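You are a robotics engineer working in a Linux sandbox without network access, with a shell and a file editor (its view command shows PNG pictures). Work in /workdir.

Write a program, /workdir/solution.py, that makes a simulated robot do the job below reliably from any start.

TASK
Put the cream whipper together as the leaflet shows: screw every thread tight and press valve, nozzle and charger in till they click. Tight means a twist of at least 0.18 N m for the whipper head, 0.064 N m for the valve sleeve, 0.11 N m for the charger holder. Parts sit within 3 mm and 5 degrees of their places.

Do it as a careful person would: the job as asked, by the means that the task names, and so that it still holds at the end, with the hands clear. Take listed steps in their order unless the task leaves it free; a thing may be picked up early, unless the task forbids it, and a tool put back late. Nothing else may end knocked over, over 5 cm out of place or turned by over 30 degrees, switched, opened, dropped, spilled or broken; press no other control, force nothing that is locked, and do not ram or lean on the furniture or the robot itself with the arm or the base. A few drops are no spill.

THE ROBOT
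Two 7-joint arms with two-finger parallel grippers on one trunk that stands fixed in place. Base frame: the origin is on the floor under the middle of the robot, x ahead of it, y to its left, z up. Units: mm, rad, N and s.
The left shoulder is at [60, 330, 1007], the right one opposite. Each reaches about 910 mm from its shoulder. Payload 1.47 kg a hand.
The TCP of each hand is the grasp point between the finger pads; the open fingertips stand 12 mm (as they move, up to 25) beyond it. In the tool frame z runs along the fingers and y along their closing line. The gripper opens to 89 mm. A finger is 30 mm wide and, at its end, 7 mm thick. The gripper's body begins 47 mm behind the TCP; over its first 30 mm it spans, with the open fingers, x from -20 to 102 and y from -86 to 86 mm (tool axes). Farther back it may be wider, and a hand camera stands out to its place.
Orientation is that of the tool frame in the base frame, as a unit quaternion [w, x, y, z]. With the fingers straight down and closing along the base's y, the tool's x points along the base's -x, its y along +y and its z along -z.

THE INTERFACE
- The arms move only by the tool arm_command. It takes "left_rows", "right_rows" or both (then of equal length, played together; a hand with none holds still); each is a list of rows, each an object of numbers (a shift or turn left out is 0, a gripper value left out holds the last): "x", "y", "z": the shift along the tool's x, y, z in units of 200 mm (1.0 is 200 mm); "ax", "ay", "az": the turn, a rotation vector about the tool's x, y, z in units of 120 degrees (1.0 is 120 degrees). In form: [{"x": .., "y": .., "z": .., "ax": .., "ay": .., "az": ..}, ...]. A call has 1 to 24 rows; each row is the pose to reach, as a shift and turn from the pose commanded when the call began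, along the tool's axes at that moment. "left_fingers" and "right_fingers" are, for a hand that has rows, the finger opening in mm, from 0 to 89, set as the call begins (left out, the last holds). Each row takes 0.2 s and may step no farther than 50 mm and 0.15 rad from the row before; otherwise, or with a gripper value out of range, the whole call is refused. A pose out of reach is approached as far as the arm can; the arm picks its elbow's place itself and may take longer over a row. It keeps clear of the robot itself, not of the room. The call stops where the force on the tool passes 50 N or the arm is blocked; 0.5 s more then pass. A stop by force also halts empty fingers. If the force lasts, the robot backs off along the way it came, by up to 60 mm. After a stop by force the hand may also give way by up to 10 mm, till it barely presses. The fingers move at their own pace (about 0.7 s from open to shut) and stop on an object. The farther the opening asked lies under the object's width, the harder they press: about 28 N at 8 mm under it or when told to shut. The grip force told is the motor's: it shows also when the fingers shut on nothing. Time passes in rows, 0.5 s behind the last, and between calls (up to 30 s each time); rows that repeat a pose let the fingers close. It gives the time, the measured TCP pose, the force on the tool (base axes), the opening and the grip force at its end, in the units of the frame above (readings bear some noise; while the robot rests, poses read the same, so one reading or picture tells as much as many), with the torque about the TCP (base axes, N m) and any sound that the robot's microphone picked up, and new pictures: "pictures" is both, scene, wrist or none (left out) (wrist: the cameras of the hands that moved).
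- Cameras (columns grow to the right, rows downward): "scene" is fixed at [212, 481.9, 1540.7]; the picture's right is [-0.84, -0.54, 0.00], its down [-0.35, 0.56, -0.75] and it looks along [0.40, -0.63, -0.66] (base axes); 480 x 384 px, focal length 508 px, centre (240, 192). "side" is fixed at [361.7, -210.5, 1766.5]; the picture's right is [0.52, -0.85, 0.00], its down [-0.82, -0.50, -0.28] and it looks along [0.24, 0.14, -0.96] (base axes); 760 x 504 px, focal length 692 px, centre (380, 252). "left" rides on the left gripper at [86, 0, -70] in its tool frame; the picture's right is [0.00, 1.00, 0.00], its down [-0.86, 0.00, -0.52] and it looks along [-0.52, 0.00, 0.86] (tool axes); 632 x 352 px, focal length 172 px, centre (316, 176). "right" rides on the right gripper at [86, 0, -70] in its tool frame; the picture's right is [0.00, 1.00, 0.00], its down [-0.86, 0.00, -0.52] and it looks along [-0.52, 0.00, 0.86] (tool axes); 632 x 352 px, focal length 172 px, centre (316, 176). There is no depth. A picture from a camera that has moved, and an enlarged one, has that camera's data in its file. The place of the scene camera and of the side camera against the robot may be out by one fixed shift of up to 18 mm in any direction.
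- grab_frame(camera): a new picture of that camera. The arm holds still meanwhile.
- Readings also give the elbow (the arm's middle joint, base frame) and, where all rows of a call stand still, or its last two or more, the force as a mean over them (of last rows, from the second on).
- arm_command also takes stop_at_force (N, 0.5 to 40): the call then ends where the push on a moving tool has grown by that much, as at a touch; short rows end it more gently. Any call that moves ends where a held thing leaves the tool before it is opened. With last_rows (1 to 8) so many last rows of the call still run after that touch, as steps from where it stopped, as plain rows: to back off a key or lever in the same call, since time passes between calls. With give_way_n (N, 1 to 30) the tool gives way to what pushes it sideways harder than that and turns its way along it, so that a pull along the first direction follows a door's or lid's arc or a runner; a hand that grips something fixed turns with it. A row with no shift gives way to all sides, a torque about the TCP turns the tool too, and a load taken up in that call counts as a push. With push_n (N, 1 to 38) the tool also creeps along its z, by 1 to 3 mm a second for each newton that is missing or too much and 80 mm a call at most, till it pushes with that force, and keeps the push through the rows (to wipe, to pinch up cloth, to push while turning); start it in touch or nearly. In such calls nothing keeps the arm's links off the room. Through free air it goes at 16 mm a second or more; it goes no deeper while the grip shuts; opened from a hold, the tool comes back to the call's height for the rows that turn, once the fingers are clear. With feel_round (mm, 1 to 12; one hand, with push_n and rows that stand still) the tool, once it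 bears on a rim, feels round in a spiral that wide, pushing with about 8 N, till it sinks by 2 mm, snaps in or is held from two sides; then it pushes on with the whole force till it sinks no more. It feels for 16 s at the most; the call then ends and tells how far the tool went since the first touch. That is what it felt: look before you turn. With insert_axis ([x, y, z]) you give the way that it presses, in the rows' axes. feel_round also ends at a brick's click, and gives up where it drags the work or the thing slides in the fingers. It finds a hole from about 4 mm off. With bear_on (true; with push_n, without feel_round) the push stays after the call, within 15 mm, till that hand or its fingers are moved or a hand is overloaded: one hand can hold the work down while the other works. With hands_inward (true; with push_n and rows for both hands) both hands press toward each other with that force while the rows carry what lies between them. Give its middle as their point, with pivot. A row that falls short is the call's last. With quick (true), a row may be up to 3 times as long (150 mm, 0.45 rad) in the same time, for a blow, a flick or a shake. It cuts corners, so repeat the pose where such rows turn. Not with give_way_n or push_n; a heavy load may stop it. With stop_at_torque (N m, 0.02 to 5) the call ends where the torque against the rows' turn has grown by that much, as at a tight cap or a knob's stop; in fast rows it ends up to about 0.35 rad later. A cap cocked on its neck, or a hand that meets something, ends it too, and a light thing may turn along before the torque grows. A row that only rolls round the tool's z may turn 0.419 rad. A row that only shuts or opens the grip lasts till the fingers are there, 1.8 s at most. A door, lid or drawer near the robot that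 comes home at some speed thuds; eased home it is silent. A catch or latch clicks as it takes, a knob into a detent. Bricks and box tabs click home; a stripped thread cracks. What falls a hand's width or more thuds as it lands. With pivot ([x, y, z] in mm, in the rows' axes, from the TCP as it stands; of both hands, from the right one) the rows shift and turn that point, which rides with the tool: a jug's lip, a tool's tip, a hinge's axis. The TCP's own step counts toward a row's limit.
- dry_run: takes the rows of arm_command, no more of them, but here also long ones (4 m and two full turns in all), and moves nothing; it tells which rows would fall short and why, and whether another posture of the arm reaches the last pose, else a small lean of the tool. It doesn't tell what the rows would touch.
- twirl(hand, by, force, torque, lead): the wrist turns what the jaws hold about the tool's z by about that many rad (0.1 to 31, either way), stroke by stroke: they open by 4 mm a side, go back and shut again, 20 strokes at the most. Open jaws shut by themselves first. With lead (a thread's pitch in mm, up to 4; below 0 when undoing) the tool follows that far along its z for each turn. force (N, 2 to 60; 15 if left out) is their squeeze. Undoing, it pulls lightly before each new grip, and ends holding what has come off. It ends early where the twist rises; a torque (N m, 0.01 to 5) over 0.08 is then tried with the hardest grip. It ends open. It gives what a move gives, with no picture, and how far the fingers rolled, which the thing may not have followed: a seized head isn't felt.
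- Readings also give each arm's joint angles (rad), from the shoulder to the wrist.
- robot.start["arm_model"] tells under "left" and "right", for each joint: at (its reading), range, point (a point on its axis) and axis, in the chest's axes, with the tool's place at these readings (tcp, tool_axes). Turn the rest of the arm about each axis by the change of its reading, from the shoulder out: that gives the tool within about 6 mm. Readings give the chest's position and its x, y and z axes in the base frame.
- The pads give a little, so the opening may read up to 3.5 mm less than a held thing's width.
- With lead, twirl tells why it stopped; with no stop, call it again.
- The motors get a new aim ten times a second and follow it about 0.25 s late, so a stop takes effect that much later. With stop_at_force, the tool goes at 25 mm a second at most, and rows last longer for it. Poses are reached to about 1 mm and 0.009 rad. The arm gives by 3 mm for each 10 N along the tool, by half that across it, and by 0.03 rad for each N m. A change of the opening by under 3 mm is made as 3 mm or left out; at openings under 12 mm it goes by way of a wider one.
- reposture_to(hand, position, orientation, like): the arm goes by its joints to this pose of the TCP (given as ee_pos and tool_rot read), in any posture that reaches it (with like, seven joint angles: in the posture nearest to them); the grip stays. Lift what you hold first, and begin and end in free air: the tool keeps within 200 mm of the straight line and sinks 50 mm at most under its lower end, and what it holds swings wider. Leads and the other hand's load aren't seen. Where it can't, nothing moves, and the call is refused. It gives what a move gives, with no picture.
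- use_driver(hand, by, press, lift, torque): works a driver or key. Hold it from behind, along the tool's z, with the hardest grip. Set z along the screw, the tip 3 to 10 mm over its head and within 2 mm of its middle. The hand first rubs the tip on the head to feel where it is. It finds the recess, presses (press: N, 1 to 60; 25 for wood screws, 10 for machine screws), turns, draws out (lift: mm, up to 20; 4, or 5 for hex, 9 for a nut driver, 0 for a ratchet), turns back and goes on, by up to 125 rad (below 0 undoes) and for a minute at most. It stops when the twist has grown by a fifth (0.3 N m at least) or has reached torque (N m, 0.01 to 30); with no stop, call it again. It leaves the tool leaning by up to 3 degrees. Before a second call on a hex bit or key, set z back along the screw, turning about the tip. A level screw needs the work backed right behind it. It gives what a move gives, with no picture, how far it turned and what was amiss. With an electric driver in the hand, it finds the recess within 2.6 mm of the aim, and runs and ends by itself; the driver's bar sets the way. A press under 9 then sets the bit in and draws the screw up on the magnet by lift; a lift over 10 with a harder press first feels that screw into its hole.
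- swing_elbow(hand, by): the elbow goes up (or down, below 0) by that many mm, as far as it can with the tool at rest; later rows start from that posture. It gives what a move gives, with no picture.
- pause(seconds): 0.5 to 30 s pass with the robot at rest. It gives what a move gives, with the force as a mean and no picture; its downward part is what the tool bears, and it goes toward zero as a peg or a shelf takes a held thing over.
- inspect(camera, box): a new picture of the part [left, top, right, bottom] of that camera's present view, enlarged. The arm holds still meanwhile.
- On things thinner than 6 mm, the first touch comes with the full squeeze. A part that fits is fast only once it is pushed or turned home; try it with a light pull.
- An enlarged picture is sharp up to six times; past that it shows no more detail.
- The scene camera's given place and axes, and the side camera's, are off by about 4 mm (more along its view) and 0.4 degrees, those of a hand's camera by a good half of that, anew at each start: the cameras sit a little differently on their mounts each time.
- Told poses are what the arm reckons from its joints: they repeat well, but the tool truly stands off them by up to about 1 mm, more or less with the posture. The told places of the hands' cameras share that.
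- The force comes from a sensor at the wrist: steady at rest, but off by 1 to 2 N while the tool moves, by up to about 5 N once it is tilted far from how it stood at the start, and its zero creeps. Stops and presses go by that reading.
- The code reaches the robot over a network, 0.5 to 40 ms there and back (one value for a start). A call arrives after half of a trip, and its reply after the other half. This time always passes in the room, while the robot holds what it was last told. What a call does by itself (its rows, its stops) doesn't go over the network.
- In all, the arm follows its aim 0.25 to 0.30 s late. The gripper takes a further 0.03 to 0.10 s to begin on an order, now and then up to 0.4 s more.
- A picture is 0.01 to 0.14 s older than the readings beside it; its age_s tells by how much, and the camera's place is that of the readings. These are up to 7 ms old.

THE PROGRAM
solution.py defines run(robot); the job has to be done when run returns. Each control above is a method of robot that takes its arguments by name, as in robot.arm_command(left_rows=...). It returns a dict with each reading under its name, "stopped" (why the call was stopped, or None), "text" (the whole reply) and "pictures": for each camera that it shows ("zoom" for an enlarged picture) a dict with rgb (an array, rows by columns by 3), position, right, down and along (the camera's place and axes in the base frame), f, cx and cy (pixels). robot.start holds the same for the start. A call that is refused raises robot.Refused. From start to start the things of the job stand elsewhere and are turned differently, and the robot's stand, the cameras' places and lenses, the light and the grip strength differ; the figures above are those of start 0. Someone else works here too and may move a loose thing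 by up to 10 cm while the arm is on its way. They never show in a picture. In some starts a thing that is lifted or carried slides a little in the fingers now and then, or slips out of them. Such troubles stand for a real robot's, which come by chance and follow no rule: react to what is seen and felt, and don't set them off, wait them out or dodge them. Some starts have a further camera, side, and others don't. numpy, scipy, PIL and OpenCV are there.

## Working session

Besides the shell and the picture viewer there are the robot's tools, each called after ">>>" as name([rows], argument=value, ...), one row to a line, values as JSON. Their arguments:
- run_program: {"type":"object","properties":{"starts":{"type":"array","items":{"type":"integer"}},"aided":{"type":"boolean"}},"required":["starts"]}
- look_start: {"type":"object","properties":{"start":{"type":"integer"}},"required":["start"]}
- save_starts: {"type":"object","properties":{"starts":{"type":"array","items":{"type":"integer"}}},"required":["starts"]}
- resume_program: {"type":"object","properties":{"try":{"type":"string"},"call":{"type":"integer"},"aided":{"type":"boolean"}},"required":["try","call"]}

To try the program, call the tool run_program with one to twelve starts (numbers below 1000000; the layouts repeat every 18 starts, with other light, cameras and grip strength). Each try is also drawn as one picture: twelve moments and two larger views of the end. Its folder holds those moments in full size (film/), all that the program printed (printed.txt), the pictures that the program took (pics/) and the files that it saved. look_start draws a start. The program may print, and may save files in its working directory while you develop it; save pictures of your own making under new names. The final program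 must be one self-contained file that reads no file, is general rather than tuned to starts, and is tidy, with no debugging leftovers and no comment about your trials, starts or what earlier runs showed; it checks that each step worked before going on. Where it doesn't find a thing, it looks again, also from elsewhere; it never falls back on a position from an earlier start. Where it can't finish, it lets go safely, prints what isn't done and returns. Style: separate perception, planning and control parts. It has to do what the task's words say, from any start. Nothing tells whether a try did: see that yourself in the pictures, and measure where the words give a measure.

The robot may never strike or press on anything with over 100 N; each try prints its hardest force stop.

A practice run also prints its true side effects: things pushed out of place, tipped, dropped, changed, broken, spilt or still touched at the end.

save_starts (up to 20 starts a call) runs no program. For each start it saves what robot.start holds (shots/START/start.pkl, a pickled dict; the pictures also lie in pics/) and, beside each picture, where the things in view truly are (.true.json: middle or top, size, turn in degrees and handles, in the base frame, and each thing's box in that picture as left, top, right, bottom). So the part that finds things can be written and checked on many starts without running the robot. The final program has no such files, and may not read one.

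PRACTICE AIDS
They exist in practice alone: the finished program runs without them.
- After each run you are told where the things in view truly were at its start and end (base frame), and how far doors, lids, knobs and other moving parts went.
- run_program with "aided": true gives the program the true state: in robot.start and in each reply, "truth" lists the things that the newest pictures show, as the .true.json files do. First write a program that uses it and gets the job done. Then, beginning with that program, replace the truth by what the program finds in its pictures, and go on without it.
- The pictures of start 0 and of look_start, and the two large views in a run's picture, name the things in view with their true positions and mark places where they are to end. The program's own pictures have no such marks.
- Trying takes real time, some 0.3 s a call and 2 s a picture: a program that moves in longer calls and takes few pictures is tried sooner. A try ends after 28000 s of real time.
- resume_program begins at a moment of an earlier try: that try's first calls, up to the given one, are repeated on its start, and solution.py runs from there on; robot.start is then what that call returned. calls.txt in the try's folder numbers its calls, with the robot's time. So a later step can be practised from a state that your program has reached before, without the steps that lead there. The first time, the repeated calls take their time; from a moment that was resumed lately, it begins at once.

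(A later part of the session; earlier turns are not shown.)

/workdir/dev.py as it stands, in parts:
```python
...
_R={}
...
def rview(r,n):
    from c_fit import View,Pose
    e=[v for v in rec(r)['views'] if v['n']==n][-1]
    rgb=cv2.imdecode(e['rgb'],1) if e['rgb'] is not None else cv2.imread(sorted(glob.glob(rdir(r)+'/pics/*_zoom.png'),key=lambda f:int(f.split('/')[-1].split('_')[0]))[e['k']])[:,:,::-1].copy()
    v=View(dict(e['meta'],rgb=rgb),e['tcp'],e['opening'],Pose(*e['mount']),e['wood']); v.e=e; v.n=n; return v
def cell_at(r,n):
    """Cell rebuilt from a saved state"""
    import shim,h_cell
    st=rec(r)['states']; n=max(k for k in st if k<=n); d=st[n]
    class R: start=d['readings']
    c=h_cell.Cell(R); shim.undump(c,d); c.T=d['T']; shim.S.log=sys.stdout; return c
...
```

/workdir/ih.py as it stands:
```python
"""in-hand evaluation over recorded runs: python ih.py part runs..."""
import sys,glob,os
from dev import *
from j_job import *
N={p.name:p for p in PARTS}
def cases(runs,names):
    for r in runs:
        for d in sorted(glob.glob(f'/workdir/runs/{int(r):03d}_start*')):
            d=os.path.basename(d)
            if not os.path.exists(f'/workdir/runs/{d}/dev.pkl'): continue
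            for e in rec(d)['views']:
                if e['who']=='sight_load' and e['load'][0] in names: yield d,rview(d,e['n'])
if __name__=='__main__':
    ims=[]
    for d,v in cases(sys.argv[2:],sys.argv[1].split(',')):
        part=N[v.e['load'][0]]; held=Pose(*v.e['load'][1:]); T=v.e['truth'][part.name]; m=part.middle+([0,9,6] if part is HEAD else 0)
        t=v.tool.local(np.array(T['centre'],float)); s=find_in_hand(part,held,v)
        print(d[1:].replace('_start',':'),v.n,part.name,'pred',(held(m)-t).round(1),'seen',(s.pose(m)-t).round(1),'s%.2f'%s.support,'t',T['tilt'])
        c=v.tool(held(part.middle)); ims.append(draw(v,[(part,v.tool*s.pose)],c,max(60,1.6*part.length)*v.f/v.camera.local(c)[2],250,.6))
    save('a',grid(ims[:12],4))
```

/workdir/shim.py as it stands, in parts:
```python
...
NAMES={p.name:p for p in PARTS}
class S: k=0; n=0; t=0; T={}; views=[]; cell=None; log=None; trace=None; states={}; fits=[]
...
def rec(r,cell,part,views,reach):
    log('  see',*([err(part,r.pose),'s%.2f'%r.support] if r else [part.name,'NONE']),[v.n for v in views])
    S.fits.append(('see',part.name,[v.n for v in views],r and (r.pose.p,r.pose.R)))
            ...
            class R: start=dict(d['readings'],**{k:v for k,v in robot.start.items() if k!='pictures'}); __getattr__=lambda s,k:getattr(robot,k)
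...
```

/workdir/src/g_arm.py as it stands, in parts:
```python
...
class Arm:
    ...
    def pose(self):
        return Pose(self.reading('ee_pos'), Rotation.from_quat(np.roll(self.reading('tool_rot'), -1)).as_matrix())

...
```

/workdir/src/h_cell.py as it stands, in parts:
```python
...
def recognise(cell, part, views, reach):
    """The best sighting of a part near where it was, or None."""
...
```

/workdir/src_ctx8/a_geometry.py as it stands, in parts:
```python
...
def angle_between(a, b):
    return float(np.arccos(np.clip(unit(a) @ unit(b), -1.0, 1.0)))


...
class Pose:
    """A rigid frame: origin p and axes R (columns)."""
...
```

```bash
cd /workdir && cat > tb.py <<'E'
"""table fits via recognise, old vs new: python tb.py parts runs..."""
import sys,glob,dev,io
from dev import *
from h_cell import *
import shim,h_cell
names=sys.argv[1].split(','); res={n:[] for n in names}
for rr in sys.argv[2:]:
  for d in sorted(glob.glob(f'/workdir/runs/{int(rr):03d}_start*')):
    r=d.split('/')[-1]; dev._R.clear(); R=rec(r)
    for f in R['fits']:
        if f[1] not in names or not f[3] or f[3][0][2]>900 or len(f[2])<2: continue
        part=shim.NAMES[f[1]]; c=cell_at(r,f[2][0]-1); shim.S.log=io.StringIO(); V=[rview(r,n) for n in f[2]]; T=V[-1].e['truth'][part.name]
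        if part not in c.poses or np.linalg.norm(c.poses[part](part.middle)-T['centre'])>30: continue
        s=h_cell.recognise(c,part,V,60.); old=Pose(*f[3])
        if not s: print(r,f[1],f[2],'NONE'); continue
        e=np.linalg.norm(s.pose(part.middle)-T['centre']); e0=np.linalg.norm(old(part.middle)-T['centre']); a=np.degrees(angle_between(s.pose.z,old.z)); res[f[1]].append((e0,e,a,s.support))
        if e>e0+1 or a>6: print(r[4:],f[1],f[2][-1],'e%.1f->%.1f a%.0f s%.2f'%(e0,e,a,s.support),flush=True)
for v in names:
    a=np.array(res[v]); print(v,len(a),a.mean(0),a.max(0),a[:,3].min())
E
python tb.py nozzle 52 > view/m1.txt 2>&1 & python tb.py valve 52 > view/m2.txt 2>&1; wait; cat view/m1.txt view/m2.txt; python sv.py nozzle,valve 52 | cut -c5-; sed -n 1,30p ih3.py
```

```text
nozzle 48 [1.5 1.5 0.1 1. ] [2.8 2.8 0.9 1.1] 0.8546802392144786
start68 valve 110 e1.9->3.0 a1 s0.88
start79 valve 356 e1.0->2.0 a0 s0.92
valve 58 [1.3 1.3 0.7 1. ] [3.  3.  4.2 1.1] 0.8347915025748449
start68 noz e11 s0.88/0.47 val e3 s0.93/0.00
start69 noz e2 s1.03/0.51 val e2 s0.94/0.00
start70 noz e2 s0.86/0.59 val e2 s1.03/0.00
start71 noz e2 s1.05/0.61 val e4 s0.96/0.00
start72 noz e4 s0.83/0.61 val e4 s0.85/0.00
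start73 noz e2 s1.00/0.57 val e2 s1.00/0.00
start74 noz e3 s0.84/0.60 val e3 s0.87/0.00
start75 noz e2 s1.08/0.58 val e1 s1.02/0.00
start76 noz e1 s1.07/0.56 val e2 s1.02/0.00
start77 noz e0 s1.04/0.54 val e1 s1.02/0.00
start78 noz e9 s1.08/0.68 val e9 s1.00/0.00
start79 noz e2 s1.05/0.42 val e1 s0.90/0.00
"""in-hand pictures of odd cases"""
import sys
from dev import *
from j_job import *
import ih,time
ims=[]
for d,v in ih.cases(sys.argv[2:],sys.argv[1].split(',')):
    part=ih.N[v.e['load'][0]]; held=Pose(*v.e['load'][1:]); T=v.e['truth'][part.name]; m=part.middle+([0,9,6] if part is HEAD else 0)
    t0=time.time(); t=v.tool.local(np.array(T['centre'],float)); s=find_in_hand(part,held,v); t0=time.time()-t0
    tt=min(T['tilt'],180-T['tilt']); st=np.degrees(angle_between((v.tool*s.pose).z,UP))
    if np.linalg.norm(s.pose(m)-t)>2.6 or np.linalg.norm(held(m)-t)>4 or s.support<.42 or tt>5 or abs(st-tt)>5:
        print(d[1:].replace('_start',':'),v.n,part.name,'pred',(held(m)-t).round(1),'seen',(s.pose(m)-t).round(1),'s%.2f'%s.support,'t',T['tilt'],'seen t%.0f'%st,'%.1fs'%t0)
        c=v.tool(held(part.middle)); ims.append(txt(draw(v,[(part,v.tool*s.pose)],c,max(60,1.6*part.length)*v.f/v.camera.local(c)[2],250,.6),d[1:]+' %d'%v.n))
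save('a',grid(ims[:16],4))
```

```bash
cd /workdir && ls && wc -l src/*.py && cat build.py
```

```text
__pycache__
base0.py
build.py
c0.py
c1.py
c2.py
c3.py
c4.py
c5.py
c6.py
c7.py
cal.pkl
collect1.py
dev.py
dry.py
e1.py
e2.py
e3.py
e4.py
e5.py
e6.py
ed.py
fin.py
final.py
g.py
hd.py
hd2.py
ih.py
ih2.py
ih3.py
ih4.py
k0.py
k1.py
k2.py
k3.py
lg.py
mounts.pkl
mt.py
p0.py
p1.py
pics
q1.py
q2.py
rc.py
ref.pkl
resume_solution.py
runs
s1.py
s2.py
s3.py
s4.py
shim.py
shim_solution.py
shots
solution.py
src
src_ctx8
start0
sv.py
t0.py
t1.py
t10.py
t11.py
t5.py
t6.py
t7.py
t8.py
t9.py
t_seal.py
t_seal2.py
t_site.py
tb.py
tr.sh
view
xp.py
xs.py
    94 src/a_geometry.py
   233 src/b_shapes.py
   193 src/c_fit.py
   261 src/d_find.py
   156 src/e_kinematics.py
   360 src/f_plan.py
   168 src/g_arm.py
   337 src/h_cell.py
   238 src/i_handle.py
   340 src/j_job.py
  2380 total
"""python build.py [out] : concatenate src into one file"""
import glob,sys
fs=sorted(glob.glob('/workdir/src/[a-z]_*.py'))
out=open(fs[0]).read().rstrip()+'\n'
for f in fs[1:]:
    out+='\n\n'+open(f).read().split('# ---8<---\n')[1].strip('\n')+'\n'
open(sys.argv[1] if len(sys.argv)>1 else '/workdir/final.py','w').write(out)
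print(len(out.split('\n')),'lines')
```

```bash
cd /workdir && cat src/i_handle.py
```

```text
from h_cell import *
# ---8<---
# ============================================================================ planning: laying the parts out

Relay = namedtuple('Relay', 'part arm grasp rest')
FAIR_COST = 1.8


def is_on_whipper(cell, part):
    """Whether the part whose turn it is stands on its seat."""
    return part is cell.loose()[0] and cell.is_on_seat(part, cell.poses[part])


def is_placed(cell):
    """Whether the bottle stands where the whipper is to be built; once begun, it stays where it is."""
    return len(cell.fitted) > 1 or np.linalg.norm(cell.poses[BOTTLE].p - cell.site.place) < SITE_TOLERANCE


def crowds_site(cell, part):
    return clearance(cell.poses[part](part.skin), 0.0, crowding(cell.site)) < 8.0


def fitting_planner(cell, part, *without):
    """The right arm's planner, and the whipper's pose, for the time when a part's turn has come."""
    whipper = cell.poses[BOTTLE] if cell.steadying or HEAD in cell.fitted else Pose(cell.site.place, rot_z(WHIPPER_YAW))
    if HEAD not in cell.fitted:
        whipper = Pose(whipper.p, rot_z(WHIPPER_YAW))
    built = [(earlier, whipper * SEATS[earlier].place) for earlier in PARTS[:PARTS.index(part)]]
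    left = cell.left.body() if cell.steadying else cell.site.body
    obstacles = cell.obstacles(part, *cell.fitted, *without) + built + left
    return Planner(cell.right.kinematics, cell.room, obstacles), whipper


def fitting_grasp(cell, part):
    """The best grasp by which the right hand can take a part and fit it when its turn has come, or None."""
    planner, whipper = fitting_planner(cell, part, *PARTS[:PARTS.index(part)])
    pose = cell.poses[part]
    grasps = itertools.islice(planner.grasps(part, pose, True, cell.failed_grasps[part]), 8)
    return next((grasp for grasp in grasps if planner.fitting_pose(load_of(part, pose, grasp), whipper)), None)


def staging_place(cell, arm, load, near, worst=10.0):
    """Where an arm can lay its load for the right hand to take; failing that, where the right hand can fetch it."""
    part, planner = load.part, cell.planner(arm, load.part)
    obstacles = cell.obstacles(part) + crowding(cell.site)
    for taker in (fitting_planner(cell, part)[0], cell.planner(cell.right, part)):
        for rest in resting_places(part, near, cell.room, cell.board, obstacles):
            fresh = all(np.linalg.norm(rest(part.middle) - place) > 15.0 for place in cell.used_places[part])
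            if fresh and planner.release(load, rest, worst) and taker.takes_easily(part, rest):
                return rest
    return None


def plan_relay(cell, part, arms):
    """The best way to lay a part somewhere handier, or None."""
    pose, plans = cell.poses[part], []
    for arm in arms:
        grasps = cell.planner(arm, part).grasps(part, pose, False, cell.failed_grasps[part])
        for grasp in itertools.islice(grasps, 3):
            rest = staging_place(cell, arm, load_of(part, pose, grasp), pose(part.middle))
            if rest:
                plans.append(Relay(part, arm, grasp, rest))
                break
        if plans and plans[0].grasp.cost < 1.0:
            break
    return min(plans, key=lambda plan: plan.grasp.cost, default=None)


def hindering(cell, part, arms):
    """The few neighbours without which a part could be got at."""
    pose = cell.poses[part]
    gaps = {other: clearance(pose(part.skin), 0.0, [(other, cell.poses[other])])
            for other in cell.loose() if other is not part and not is_on_whipper(cell, other)}
    near = sorted((other for other in gaps if gaps[other] < 24.0), key=gaps.get)
    for count, arm in itertools.product(range(1, len(near) + 1), arms):
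        if next(cell.planner(arm, part, *near[:count]).grasps(part, pose, False), None):
            return near[:count][::-1]
    return []


def next_relay(cell, parts, arms):
    """The relay that is due so that the parts can be fitted, if any, and the parts that can't be got at."""
    stuck = []
    for part in parts:
        grasp = None if crowds_site(cell, part) and not cell.steadying else fitting_grasp(cell, part)
        if grasp is None or grasp.cost > FAIR_COST:
            plan = plan_relay(cell, part, arms)
            if plan and (grasp is None or plan.grasp.cost + 1.0 < grasp.cost):
                return plan, []
            stuck += [part] if grasp is None else []
    plans = (plan_relay(cell, other, arms) for part in stuck for other in hindering(cell, part, arms))
    return next(filter(None, plans), None), stuck


# ============================================================================ control: picking and placing

def squeeze(part, width):
    """The opening to ask for to hold a part: the soft seal has to be squashed."""
    return 23.5 if part is SEAL else max(width - 10.0, 0.0)


def pick(cell, arm, part, grasp, views):
    """Take a part, after a last look from just before it, and lift it a little."""
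    cell.failed_grasps[part].append(grasp.tool)
    arm.spread(grasp.opening)
    cell.travel(arm, grasp.tool * Pose([0, 0, -APPROACH]))
    before = cell.poses[part]
    confirm(cell, arm, part, views)
    pose, anchor = cell.poses[part], GRIP_ZONES[part].height * UP
    swing = rot_z(turn_vector(pose.R @ before.R.T)[2])
    tool = grasp.tool.turned(swing, before(anchor)).shifted((pose(anchor) - before(anchor)) * [1, 1, 0])
    arm.go(tool * Pose([0, 0, 8.0 - APPROACH]))
    if arm.touch(tool, 5.0, 3.0) > 2.0:
        raise Setback(f'the fingers met something on their way to the {part.name}')
    arm.grip(squeeze(part, grasp.width))
    if not arm.has_hold() or arm.opening > grasp.width + 3.5:
        arm.grip(grasp.opening)
        if len(cell.failed_grasps[part]) % 3 == 0:
            cell.forget(part)
        raise Setback(f'the fingers did not close on the {part.name}')
    cell.failed_grasps[part].pop()
    cell.empty_places[part].clear()
    cell.attempts[part] = 0
    cell.fast.discard(part)
    arm.load = load_of(part, cell.poses.pop(part), grasp._replace(tool=arm.pose))
    arm.go(arm.aim.shifted(lift_of(part) * UP), 8.0)


def let_go(cell, arm, opening):
    """Open the fingers and draw the hand back."""
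    part, pose = arm.load.part, arm.pose * arm.load.held
    arm.load = None
    cell.note(part, pose)
    arm.grip(opening)
    arm.go(arm.aim * Pose([0, 0, -APPROACH]), 12.0)


def put_down(cell, arm, rest):
    part = arm.load.part
    cell.used_places[part].append(rest(part.middle))
    cell.examined.discard(part)
    release = cell.planner(arm).release(arm.load, rest, np.inf)
    if release is None:
        raise Setback(f'the {part.name} cannot be laid down there')
    cell.travel(arm, release.tool.shifted(lift_of(part) * UP))
    arm.touch(release.tool, 3.0, 2.0)
    let_go(cell, arm, release.opening)
    cell.note(part, rest)


def put_away(cell, arm):
    """Set the bottle upright at its site, or lay any other load where it is handy."""
    part, pose = arm.load.part, arm.pose * arm.load.held
    if part is BOTTLE:
        rests = (Pose(cell.site.place, rot_z(yaw) @ align(pose.z, UP) @ pose.R) for yaw in sorted(wrap(TURNS), key=abs))
        rest = next((rest for rest in rests if cell.planner(arm).release(arm.load, rest)), None)
    else:
        rest = staging_place(cell, arm, arm.load, pose.p) or staging_place(cell, arm, arm.load, pose.p, np.inf)
    if rest is None:
        raise Setback(f'there is no place to lay the {part.name} down')
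    put_down(cell, arm, rest)


def relay(cell, plan):
    part, arm = plan.part, plan.arm
    views = examine(cell, part, arm)
    plan = plan_relay(cell, part, [arm])
    if plan:
        pick(cell, arm, part, plan.grasp, views)
        put_down(cell, arm, plan.rest)


def move_bottle(cell):
    arm, views = cell.right, examine(cell, BOTTLE, cell.right)
    grasp = next(cell.planner(arm, BOTTLE).grasps(BOTTLE, cell.poses[BOTTLE], False, cell.failed_grasps[BOTTLE]), None)
    if grasp is None:
        raise Setback('the bottle cannot be grasped')
    pick(cell, arm, BOTTLE, grasp, views)
    put_away(cell, arm)


def steady_bottle(cell):
    """Close the left hand round the bottle, while the right hand's camera watches that it stays where it is."""
    left, right = cell.left, cell.right
    sight_whipper(cell, examine(cell, BOTTLE, right))
    if not is_placed(cell):
        return
    place = cell.poses[BOTTLE].p
    site = site_at(place, Planner(left.kinematics, cell.room, cell.obstacles(*cell.fitted)))
    watch = site and Planner(right.kinematics, cell.room, cell.obstacles() + site.body).viewpoint(
        place + 90.0 * UP, 70.0, heading(-np.pi / 2), (260.0, 320.0, 400.0), right.missed_goals)
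    if not watch:
        cell.examined.clear()
        raise Setback('the left hand cannot get at the bottle')
    cell.travel(right, watch)
    left.spread(85.0)
    path = hold_path(site.hold)
    left.reposture(path[0])
    cell.site, cell.steadying = site, True
    try:
        left.go(path[1])
        left.go(path[2])
        view = right.look(place + 70.0 * UP, 400.0)
        if sight_whipper(cell, [view]) < 0.2 or np.linalg.norm(cell.poses[BOTTLE].p - place) > 3.0:
            raise Setback('the bottle has moved')
        if left.touch(site.hold, 3.0, 4.0) > 4.0:
            raise Setback('the left hand met something on its way to the bottle')
        left.grip(45.0)
        if abs(left.opening - 2 * BOTTLE.radius) > 4.0:
            raise Setback('the left hand did not close on the bottle')
    except Setback:
        cell.unsteady()
        raise


def lay_out(cell):
    """One step toward having the bottle at its site in the left hand, and every part where the right hand gets it."""
    unseen = [part for part in cell.loose() if part not in cell.examined]
    if unseen:
        examine(cell, min(unseen, key=lambda part: cell.poses[part].p[1]))
        return
    lying = [part for part in cell.loose() if not is_on_whipper(cell, part)]
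    if cell.site is None:
        left = Planner(cell.left.kinematics, cell.room, [(BOARD, cell.board)])
        cell.site = choose_site(left, [(part, cell.poses[part]) for part in lying])
        if cell.site is None:
            raise Setback('there is no place at which to build the whipper')
    placed = is_placed(cell)
    plan, stuck = next_relay(cell, [part for part in lying if placed or crowds_site(cell, part)], [cell.right, cell.left])
    if plan:
        relay(cell, plan)
    elif not placed:
        move_bottle(cell)
    elif lying and lying[0] in stuck:
        cell.forget(lying[0])
        raise Setback(f'the {lying[0].name} cannot be grasped')
    else:
        steady_bottle(cell)
```

```bash
cd /workdir && cat ih3.py && time python ih3.py nozzle,valve 52 45 2>&1 | tail -60
```

```text
"""in-hand pictures of odd cases"""
import sys
from dev import *
from j_job import *
import ih,time
ims=[]
for d,v in ih.cases(sys.argv[2:],sys.argv[1].split(',')):
    part=ih.N[v.e['load'][0]]; held=Pose(*v.e['load'][1:]); T=v.e['truth'][part.name]; m=part.middle+([0,9,6] if part is HEAD else 0)
    t0=time.time(); t=v.tool.local(np.array(T['centre'],float)); s=find_in_hand(part,held,v); t0=time.time()-t0
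    tt=min(T['tilt'],180-T['tilt']); st=np.degrees(angle_between((v.tool*s.pose).z,UP))
    if np.linalg.norm(s.pose(m)-t)>2.6 or np.linalg.norm(held(m)-t)>4 or s.support<.42 or tt>5 or abs(st-tt)>5:
        print(d[1:].replace('_start',':'),v.n,part.name,'pred',(held(m)-t).round(1),'seen',(s.pose(m)-t).round(1),'s%.2f'%s.support,'t',T['tilt'],'seen t%.0f'%st,'%.1fs'%t0)
        c=v.tool(held(part.middle)); ims.append(txt(draw(v,[(part,v.tool*s.pose)],c,max(60,1.6*part.length)*v.f/v.camera.local(c)[2],250,.6),d[1:]+' %d'%v.n))
save('a',grid(ims[:16],4))
52:68 369 valve pred [-1.2 -1.6  2. ] seen [-2.6 -1.7  2.1] s0.74 t 3 seen t0 1.0s
52:72 317 valve pred [-0.6  0.7  1.9] seen [-2.8  0.8  2. ] s0.75 t 1 seen t0 1.0s
45:56 486 valve pred [-0.3 -0.1  1.3] seen [-2.6  0.1  1.3] s0.68 t 2 seen t0 1.0s
45:61 367 valve pred [-0.7 -0.1  1.2] seen [-2.6 -0.2  1.3] s0.79 t 0 seen t0 1.0s
45:62 470 nozzle pred [-0.3  0.   3.5] seen [-1.5  0.1  2.8] s0.63 t 1 seen t0 1.0s
45:63 316 valve pred [-2.8 -0.7  2.8] seen [-3.3 -0.6  3. ] s0.69 t 1 seen t0 1.0s
45:63 376 valve pred [-2.6  0.5  2. ] seen [-3.1  0.5  2.2] s0.70 t 0 seen t0 1.0s
45:63 482 nozzle pred [-3.3 -0.1  3.9] seen [-5.   0.1  3.8] s0.60 t 2 seen t0 0.9s
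real	0m53.890s
user	0m50.662s
sys	0m0.371s
```

```bash
cd /workdir && cat src/f_plan.py
```

```text
from e_kinematics import *
# ---8<---
# ============================================================================ planning: grasps, routes and places

Grip = namedtuple('Grip', 'frame width offsets depths cost')
Grasp = namedtuple('Grasp', 'tool opening width cost')
Load = namedtuple('Load', 'part held width')
GripZone = namedtuple('GripZone', 'height radius depths fitting_offsets other_offsets')
GRIP_ZONES = {
    BOTTLE: GripZone(135.0, 21.0, (16.0, 12.0), (0.0,), ()),
    SEAL: GripZone(7.0, 21.0, (3.5, 2.0), (0.0,), (-6.0, 6.0)),
    HEAD: GripZone(28.0, 28.0, (20.0, 15.0, 11.0), (0.0,), (-6.0, 6.0)),
    VALVE: GripZone(16.0, 6.8, (5.3, 4.2, 3.2), (-11.5, -13.0), (0.0, -6.0, 6.0, 12.0)),
    SLEEVE: GripZone(14.0, 11.0, (9.0, 7.0, 5.0, 3.5), (-11.5, -15.0), (0.0, -6.0, 7.0, 14.0)),
    NOZZLE: GripZone(9.0, 9.0, (7.3, 5.5, 3.8), (-9.0, -12.0), (0.0, -5.0, 6.0, 12.0)),
    CHARGER: GripZone(36.0, 9.0, (7.3, 5.5, 3.8), (0.0, 6.0, -7.0, -14.0), (14.0, 21.0, -21.0)),
    HOLDER: GripZone(37.0, 13.4, (11.0, 8.0, 5.5, 3.8), (-8.0, 0.0, 7.0, -16.0, -23.0), (16.0, 24.0))}
SIDE_GRIP = np.array([[0.0, 0.0, -1.0], [0.0, 1.0, 0.0], [1.0, 0.0, 0.0]])
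APPROACH = 45.0
WHIPPER_YAW = np.radians(-95.0)


def load_of(part, pose, grasp):
    """How a part will sit in the hand once the fingers have centred it and squared it."""
    held = grasp.tool.inverse() * pose
    by_its_ends = abs(held.z[1]) > 0.7
    anchor = part.middle if by_its_ends else GRIP_ZONES[part].height * UP
    held = held.turned(align(held.z, held.z * ([0, 1, 0] if by_its_ends else [1, 0, 1])), held(anchor))
    return Load(part, held.shifted([0.0, -held(anchor)[1], 0.0]), grasp.width)


def lift_of(part):
    return 14.0 if part is BOTTLE else 24.0


def lookout(part, tool):
    """Above and behind the pose that fits a part: the camera sees both the part and its seat."""
    behind = 90.0 * tool.z if part in SLENDER else 60.0 * tool.R[:, 0]
    return tool.shifted((SEATS[part].entry + 16.0) * UP - behind * [1, 1, 0])


class Planner:
    """Plans for one arm among obstacles."""

    def __init__(self, kinematics, room, obstacles):
        self.kinematics, self.room = kinematics, room
        self.obstacles = [(room, Pose([0, 0, 0]))] + list(obstacles)

    def gap(self, tools, opening, load=None, also=()):
        """The room around the hand and its load at each of several poses."""
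        hand = gripper(opening)
        points, margins = hand.skin, hand.margins
        if load:
            skin = load.held(load.part.skin[::3])
            points, margins = np.vstack([points, skin]), np.r_[margins, np.zeros(len(skin))]
        return clearance(np.array([tool(points) for tool in tools]), margins, self.obstacles + list(also))

    def posture(self, tool, slack=6.0):
        """Joint angles that reach a pose with the arm clear of things, or None."""
        joints = self.kinematics.inverse(tool, slack)
        if joints is None:
            return None
        _, elbow, wrist, end = self.kinematics.links(joints)
        line = np.vstack([np.linspace(elbow, wrist, 8), np.linspace((elbow + wrist) / 2, end, 5)])
        return joints if clearance(line, LINK_RADIUS, self.obstacles) > 5.0 else None

    def reaches(self, tool, back=APPROACH, slack=6.0):
        """Whether the arm reaches a pose straight from some way behind it, with some slack before it is stretched."""
        near = self.posture(tool, slack)
        far = self.posture(tool * Pose([0, 0, -back]), slack) if back and near is not None else near
        return far is not None and np.abs(near - far).max() < 0.6 and abs(near[6]) < 2.85 and near[5] > 0

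    # ------------------------------------------------------------------------ grasps

    @staticmethod
    def side_grips(part, pose, for_fitting):
        """Grips whose closing line crosses the part's axis."""
        zone = GRIP_ZONES[part]
        offsets = zone.fitting_offsets if for_fitting else sorted(zone.fitting_offsets + zone.other_offsets, key=abs)
        spins = np.arange(0.0, 2 * np.pi, np.radians(7.5)) + azimuth(UP @ pose.R)
        pitches = np.arange(-180.0, 180.0, 7.5)
        if for_fitting:
            pitches = np.array([0, -5, 5, -10, 10, -15, 15, -22] if part in SLENDER else [-90, -97, -83, -105, -75, -68])
        if part not in SLENDER:
            spins, pitches = spins[::2], pitches[np.abs(pitches + 90) < (25 if part is BOTTLE else 46)]
        pitches = np.radians(pitches)
        axes = (pose.R @ np.array([rot_z(spin) for spin in spins]) @ SIDE_GRIP)[:, None] @ np.array([rot_y(p) for p in pitches])
        lean, slope = np.arccos(np.clip(-axes[..., 2, 2], -1, 1)), np.abs(np.arcsin(np.clip(axes[..., 2, 1], -1, 1)))
        skew = np.abs(wrap(2 * pitches + (0.0 if part in SLENDER else np.pi))) / 2
        good = (lean < np.radians(50 if on_end(part, pose) else 36)) & (slope < np.radians(23))
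        return [Grip(Pose(pose(zone.height * UP), R), 2 * zone.radius, offsets, zone.depths, cost)
                for R, cost in zip(axes[good], (2.0 * lean + 4.0 * slope + 2.0 * skew)[good])]

    @staticmethod
    def righting_grips(part, pose):
        """Slanting grips of an overturned part, by which it can be turned toward upright."""
        grips = []
        for closing, lean in itertools.product(pose(circle(1.0, 0.25)) - pose.p, np.radians(np.outer([70, 60, 50, 42], [1, -1]).ravel())):
            along = turn(lean * closing) @ unit(closing[2] * closing - UP)
            frame = Pose(pose(part.middle), np.stack([np.cross(closing, along), closing, along], 1))
            if abs(closing[2]) < 0.3 and -along @ pose.z > pose.z[2]:
                cost = 2.0 * angle_between(-along, pose.z) + 4.0 * abs(closing[2])
                grips.append(Grip(frame, 2 * part.radius, (0.0, 7.0, -7.0, 12.0, -12.0), (10.0, 5.0, 2.5, 1.0), cost))
        return grips

    @staticmethod
    def end_grips(part, pose):
        """Grips of a lying part from end to end."""
        grips, depths = [], (part.radius - 2.5, 3.0)
        for closing, lean in itertools.product((pose.z, -pose.z), np.radians([0.0, 12.0, -12.0, 24.0, -24.0])):
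            along = turn(lean * closing) @ unit(closing[2] * closing - UP)
            frame = Pose(pose(part.middle), np.stack([np.cross(closing, along), closing, along], 1))
            grips.append(Grip(frame, part.length, (0.0, -6.0, 6.0, -10.0, 10.0), depths, 1.0 + 2.0 * abs(lean)))
        return grips

    def is_open(self, grasp, part, pose, spare):
        """Whether the open hand gets to a grasp with room to spare on both sides of the fingers."""
        path = [grasp.tool * Pose([0, 0, -back]) for back in (0.0, 15.0, APPROACH)]
        return (self.gap(path, grasp.opening + 2 * spare).min() > 1.0
                and self.gap(path, grasp.opening, also=[(part, pose)]).min() > 1.0
                and self.gap([grasp.tool.shifted(lift_of(part) * UP)], grasp.width)[0] > 1.0)

    def grasps(self, part, pose, for_fitting, failed=()):
        """Grasps of a part that are free and within reach, the best first; those like failed ones come later."""
        grips, options = self.side_grips(part, pose, for_fitting), []
        if part in SLENDER and not for_fitting and abs(pose.z[2]) < 0.4:
            grips += self.end_grips(part, pose)
        if overturned(part, pose):
            grips = [] if for_fitting else self.righting_grips(part, pose)
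        for frame, width, offsets, depths, cost in grips:
            if self.reaches(frame * Pose([-offsets[0], 0.0, -18.0])):
                cost += 0.1 * abs(wrap(azimuth(frame.R[:, 0]) - azimuth(frame.p - self.kinematics.shoulder)))
                for (i, offset), (j, depth) in itertools.product(enumerate(offsets), enumerate(depths)):
                    tool = frame * Pose([-offset, 0.0, depth - finger_tip(width)])
                    doubt = sum(np.linalg.norm(tool.p - old.p) < 5.0 and np.trace(tool.R.T @ old.R) > 2.97 for old in failed)
                    options += [(Grasp(tool, width + 2 * gap, width, cost + 0.25 * i + 0.35 * j + doubt + extra), spare)
                                for gap, spare, extra in ((6.5, 2.0, 0.0), (4.0, 1.5, 0.3), (2.5, 0.3, 1.0))]
        done = set()
        for grasp, spare in sorted(options, key=lambda option: option[0].cost):
            if grasp.tool in done or self.gap([grasp.tool], grasp.width)[0] < 1.0:
                done.add(grasp.tool)
            elif self.is_open(grasp, part, pose, spare) and self.reaches(grasp.tool):
                done.add(grasp.tool)
                yield grasp

    def takes_easily(self, part, rest):
        """Whether a part resting there could be taken for fitting from straight above, with room to spare."""
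        zone = GRIP_ZONES[part]
        bearings = [azimuth(rest.z)] if part in SLENDER else azimuth(rest.R[:, 1]) + np.array([0.0, np.pi])
        for R in map(tool_axes, bearings):
            back = [zone.fitting_offsets[0], 0.0, finger_tip(2 * zone.radius) - zone.depths[-1]]
            tool = Pose(rest(zone.height * UP) - R @ back, R)
            path = [tool * Pose([0, 0, -lift]) for lift in (8.0, APPROACH + 25.0)]
            if self.reaches(tool, APPROACH + 25.0, 25.0) and self.gap(path, 2 * zone.radius + 22.0).min() > 8.0:
                return True
        return False

    def release(self, load, rest, worst=10.0):
        """The gentlest way to lay a load down in a resting pose, or None; its cost is about how far the load falls.

        A load that sits too far askew in the fingers is set on its edge, to settle by itself.
        """
        exact, opening, skin = rest * load.held.inverse(), min(load.width + 12.0, 89.0), load.part.skin
        if load.part in SLENDER:
            exact = exact.turned(turn(rest.z * np.arctan2(np.cross(UP, exact.z) @ rest.z, -exact.z[2])), rest.p)
        lean = turn_vector(align(exact.z, -UP))
        for limit, penalty in ((1.25 if load.part is HEAD else 0.8, 0.0), (0.4, 11.0), (0.0, 11.0)):
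            tool = exact.turned(turn(max(np.linalg.norm(lean) - limit, 0.0) * unit(lean)), rest(load.part.middle))
            tool = tool.shifted((rest(skin)[:, 2].min() - (tool * load.held)(skin)[:, 2].min()) * UP)
            heights = [height for height in (0.7, 3.0, 6.0, 10.0, 14.0, 19.0) if height + penalty <= worst]
            for height in heights if heights and self.reaches(tool) else ():
                raised = tool.shifted(height * UP)
                if min(self.gap([raised], width)[0] for width in (load.width, opening + 4.0)) > 1.2:
                    return Grasp(raised, opening, load.width, height + penalty)
        return None

    def fitting_pose(self, load, whipper):
        """The tool's pose that holds its load at its seat, or None."""
        part, held = load.part, load.held
        upright = align(held.z, UP)
        if part is HEAD:
            bearing = azimuth(upright[:, 1]) + np.pi / 2 + WHIPPER_YAW + 0.15 - azimuth(upright @ held.R[:, 0])
        else:
            bearing = azimuth(-whipper.R[:, 0]) if part in SLENDER else 0.7
        for turned in np.radians([0.0, -12.0, 12.0, -25.0, 25.0, -40.0, 40.0]):
            R = rot_z(bearing + turned - np.pi / 2 - azimuth(upright[:, 1])) @ upright
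            tool = Pose(whipper(SEATS[part].place.p) - R @ held.p, R)
            lowest = tool.shifted((SEATS[part].entry if part is SEAL else 0.0) * UP)
            watch = lookout(part, tool)
            if (self.reaches(tool, 0.0) and self.reaches(watch, 0.0) and self.gap([watch], load.width, load)[0] > 10.0
                    and min(self.gap([lowest], load.width + extra)[0] for extra in (0.0, 12.0)) > 0.5):
                return tool
        return None

    # ------------------------------------------------------------------------ looking

    def viewpoint(self, target, size, aside, distances, shunned):
        """A pose from which the camera sees a thing of some size from above and somewhat aside, or None."""
        radial = azimuth(target - self.kinematics.shoulder)
        tries = itertools.product(distances, (1.0, 0.5), (0.15, 0.5, -0.15), (0.3, 0.65, 0.0), (0.0, 0.9, -0.9))
        for distance, share, short, lean, twist in tries:
            ray = unit(UP + share * aside - short * heading(radial))
            R = tool_axes(radial + twist, lean)
            tool = Pose(target + distance * ray - R @ CAMERA_MOUNT.p, R)
            seen = (tool * CAMERA_MOUNT).local(target)
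            sight = target + np.arange(size + 20.0, distance, 15.0)[:, None] * ray
            if (-0.7 < seen[1] / seen[2] < -0.05 and abs(seen[0] / seen[2]) < 0.9 and self.reaches(tool, 0.0)
                    and all(np.linalg.norm(tool.p - pose.p) > 70.0 for pose in shunned)
                    and clearance(sight, 12.0, self.obstacles) > 0
                    and all(self.gap([tool], opening)[0] > 15.0 for opening in (89.0, 45.0, 0.0))):
                return tool
        return None

    # ------------------------------------------------------------------------ routes

    def stance(self, tool, joints):
        """A pose as place, lean and bearing; the bearing counts on from where the wrist can turn."""
        lean = turn_vector(align(-UP, tool.z))
        usual = azimuth(tool.p - self.kinematics.shoulder) - joints[6] * self.kinematics.signs[6]
        return np.r_[tool.p, lean, usual + wrap(azimuth(turn(-lean) @ tool.R[:, 0]) - usual)]

    @staticmethod
    def leg(start, end, step):
        """The poses between two stances."""
        span = end - start
        count = int(np.ceil(max(np.linalg.norm(span[:3]) / step, (np.linalg.norm(span[3:6]) + abs(span[6])) / 0.14, 1)))
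        stances = start + np.arange(1, count + 1)[:, None] / count * span
        return [Pose(s[:3], turn(s[3:6]) @ tool_axes(s[6])) for s in stances]

    def waypoints(self, start, goal):
        """Stances through which a route may lead."""
        low, high = sorted((start[2], goal[2]))
        across = np.arange(min(start[1], goal[1]) - 110.0, max(start[1], goal[1]) + 130.0, 70.0)
        places = [start[:2], goal[:2], *itertools.product(self.room.front + np.arange(-40.0, 290.0, 40.0), across)]
        heights = np.unique(np.round([low, low + 28.0, low + 75.0, high + 20.0, max(high + 70.0, 1070.0)]))
        turns = np.unique(np.round([start[3:], goal[3:], np.r_[0, 0, 0, goal[6]], np.r_[0, 0, 0, start[6]]], 2), axis=0)
        return np.array([np.r_[place, height, axes] for place in places for height in heights for axes in turns])

    def route(self, tool, joints, goal, opening, load=None):
        """Legs, as pairs of stances, from a pose to a goal; a load is kept low and over the table. None if no way."""
        final = self.kinematics.inverse(goal)
        if final is None or self.gap([goal], opening, load)[0] < -2.0:
            return None
        nodes = np.array([self.stance(tool, joints), self.stance(goal, final)])
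        ends, end_margins = nodes[:, :3], np.minimum(self.gap([tool, goal], opening, load) - 0.7, 9.0)

        def are_clear(poses):
            near_end = np.linalg.norm(np.array([pose.p for pose in poses])[:, None] - ends, axis=-1) < 70.0
            return self.gap(poses, opening, load) > np.where(near_end, end_margins, 9.0).min(axis=1)

        def is_free(a, b):
            poses = self.leg(a, b, 14.0)
            if not (are_clear(poses[::-4]).all() and are_clear(poses).all()):
                return False
            postures = [self.posture(pose, 1.0) for pose in poses[::-2]]
            return all(q is not None and q[5] > 0 for q in postures) and np.all(np.abs(np.diff(postures, axis=0)) < 0.9)

        if (not load or abs(goal.p[2] - tool.p[2]) < 30.0) and is_free(*nodes):
            return [nodes]
        nodes = np.vstack([nodes, self.waypoints(*nodes)])
        span = nodes[:, None].astype(np.float32) - nodes[None].astype(np.float32)
        cost = np.linalg.norm(span[..., :3], axis=-1) + 70.0 * np.linalg.norm(span[..., 3:], axis=-1)
        risk = 1 + (nodes[:, 2] - nodes[:, 2].min()) / 50.0 + 6.0 * ramp(self.room.inset(nodes), 50.0, 0.0)
        careful = load and shortest_way(nodes, cost * (risk[:, None] + risk[None]) / 2 + 60.0, is_free)
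        return careful or shortest_way(nodes, cost + 60.0, is_free)


def shortest_way(nodes, cost, is_free):
    """The cheapest chain of free legs from the first node to the second; legs are checked only when they count."""
    usable, queue, reached = {1: True}, [(cost[0, 1], 0.0, 0, None)], {}
    for _ in range(6000):
        if not queue:
            break
        _, spent, node, parent = heapq.heappop(queue)
        if node in reached:
            continue
        if parent is not None:
            if node not in usable:
                usable[node] = is_free(nodes[node], nodes[node])
            if not (usable[node] and is_free(nodes[parent], nodes[node])):
                continue
        reached[node] = parent
        if node == 1:
            legs = []
            while reached[node] is not None:
                legs.insert(0, nodes[[reached[node], node]])
                node = reached[node]
            return legs
        for other in [1, *np.argsort(cost[node] + 1.3 * cost[:, 1])]:
            if other not in reached and usable.get(other, True):
                total = spent + cost[node, other]
                heapq.heappush(queue, (total + (other != 1) * 1.3 * cost[other, 1], total, other, node))
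    return None


Site = namedtuple('Site', 'place hold body')
HOLD_APPROACH = 75.0
SITE_TOLERANCE = 10.0


def hold_pose(place, bearing):
    """The left hand round the bottle's waist, leaning down, with its camera underneath."""
    R = tool_axes(bearing, np.radians(68.0), np.pi)
    return Pose(np.r_[place[:2], TABLE + 89.0] - 13.0 * R[:, 2], R)


def hold_path(hold):
    """From free air down to the hold."""
    far = hold * Pose([0, 0, -190.0])
    return [far.shifted(80.0 * UP), far, hold * Pose([0, 0, -HOLD_APPROACH]), hold]


def site_at(place, left):
    """The best way for the left arm's planner to steady a bottle at a place, or None."""
    radial = azimuth(place - left.kinematics.shoulder)
    for turned in np.radians([12.0, 18.0, -12.0, 24.0, -18.0]):
        path = hold_path(hold_pose(place, radial + turned))
        postures = [left.posture(tool, 8.0) for tool in path]
        if (all(q is not None and q[5] < 0 for q in postures) and np.ptp([q[6] for q in postures]) < 1.0
                and left.gap(path, 85.0).min() > 2.0):
            body = arm_body(left.kinematics, postures[-1], path[-1], 62.0, ARM_BERTH + 12.0)
            return Site(np.r_[place[:2], TABLE], path[-1], body)
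    return None


def crowding(site):
    """The room that the bottle, the hand that steadies it and the hand that works on it take up."""
    column = Shape('column', Lathe('steel', [(0, 52), (140, 52)]))
    return site.body[:1] + [(gripper(85.0), site.hold * Pose([0, 0, -HOLD_APPROACH])), (column, Pose(site.place))]


def choose_site(left, parts):
    """Where to build the whipper: well inside the table and the left arm's reach, to the right, in the way of few parts."""
    room, options = left.room, []
    for inset, y in itertools.product(np.arange(85.0, 170.0, 15.0), np.arange(-440.0, -150.0, 15.0)):
        site = site_at(np.array([room.front + inset, y, TABLE]), left)
        if site:
            gaps = np.array([clearance(pose(part.skin), 0.0, crowding(site)) for part, pose in parts])
            cost = 2.0 * np.sum(gaps < 8.0) + np.sum(1 - np.clip(gaps, 0, 30) / 30) + abs(inset - 125.0) / 30.0 + y / 120.0
            options.append((cost, site))
    return next((site for _, site in sorted(options, key=lambda option: option[0])
                 if all(site_at(site.place + shift, left) for shift in SITE_TOLERANCE * circle(1.0, 1.0))), None)


def resting_places(part, near, room, board, obstacles):
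    """Free level resting poses for a part, on the table or the board, the nearest first."""
    grid = level_grid((room.front + 150.0, room.left - 420.0), (130.0, 400.0), 20.0, TABLE).reshape(-1, 3)
    options = []
    for yaw in np.radians([0.0, 45.0, 90.0, -45.0, -90.0, 135.0]):
        R = align(UP, heading(yaw)) if part in SLENDER else rot_z(yaw - np.pi / 2)
        rest = Pose(part.radius * UP - R @ part.middle if part in SLENDER else 0 * UP, R)
        skins = grid[:, None] + rest(part.surface(12.0))
        beyond_board = np.max(np.abs(board.local(skins)[..., :2]) - BOARD.solids[0].half[:2], axis=-1)
        on_board, inset = beyond_board.max(axis=1) < -12.0, room.inset(skins).min(axis=1)
        gap = clearance(skins + (10.0 * on_board[:, None, None] + 14.0) * UP, 0.0, obstacles)
        apart = clearance(skins, 0.0, [(shape, pose) for shape, pose in obstacles if shape in PARTS])
        good = (on_board | (beyond_board.min(axis=1) > 15.0)) & (inset > 28.0) & (gap > 13.0) & (apart > 26.0)
        risk = np.linalg.norm(grid - near, axis=1) + 200.0 * ramp(inset, 80.0, 25.0) + 60.0 * on_board + 10.0 * abs(yaw)
        options += [(risk[i], rest.shifted(grid[i] + 10.0 * on_board[i] * UP)) for i in np.flatnonzero(good)]
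    return [rest for _, rest in sorted(options, key=lambda option: option[0])]
```

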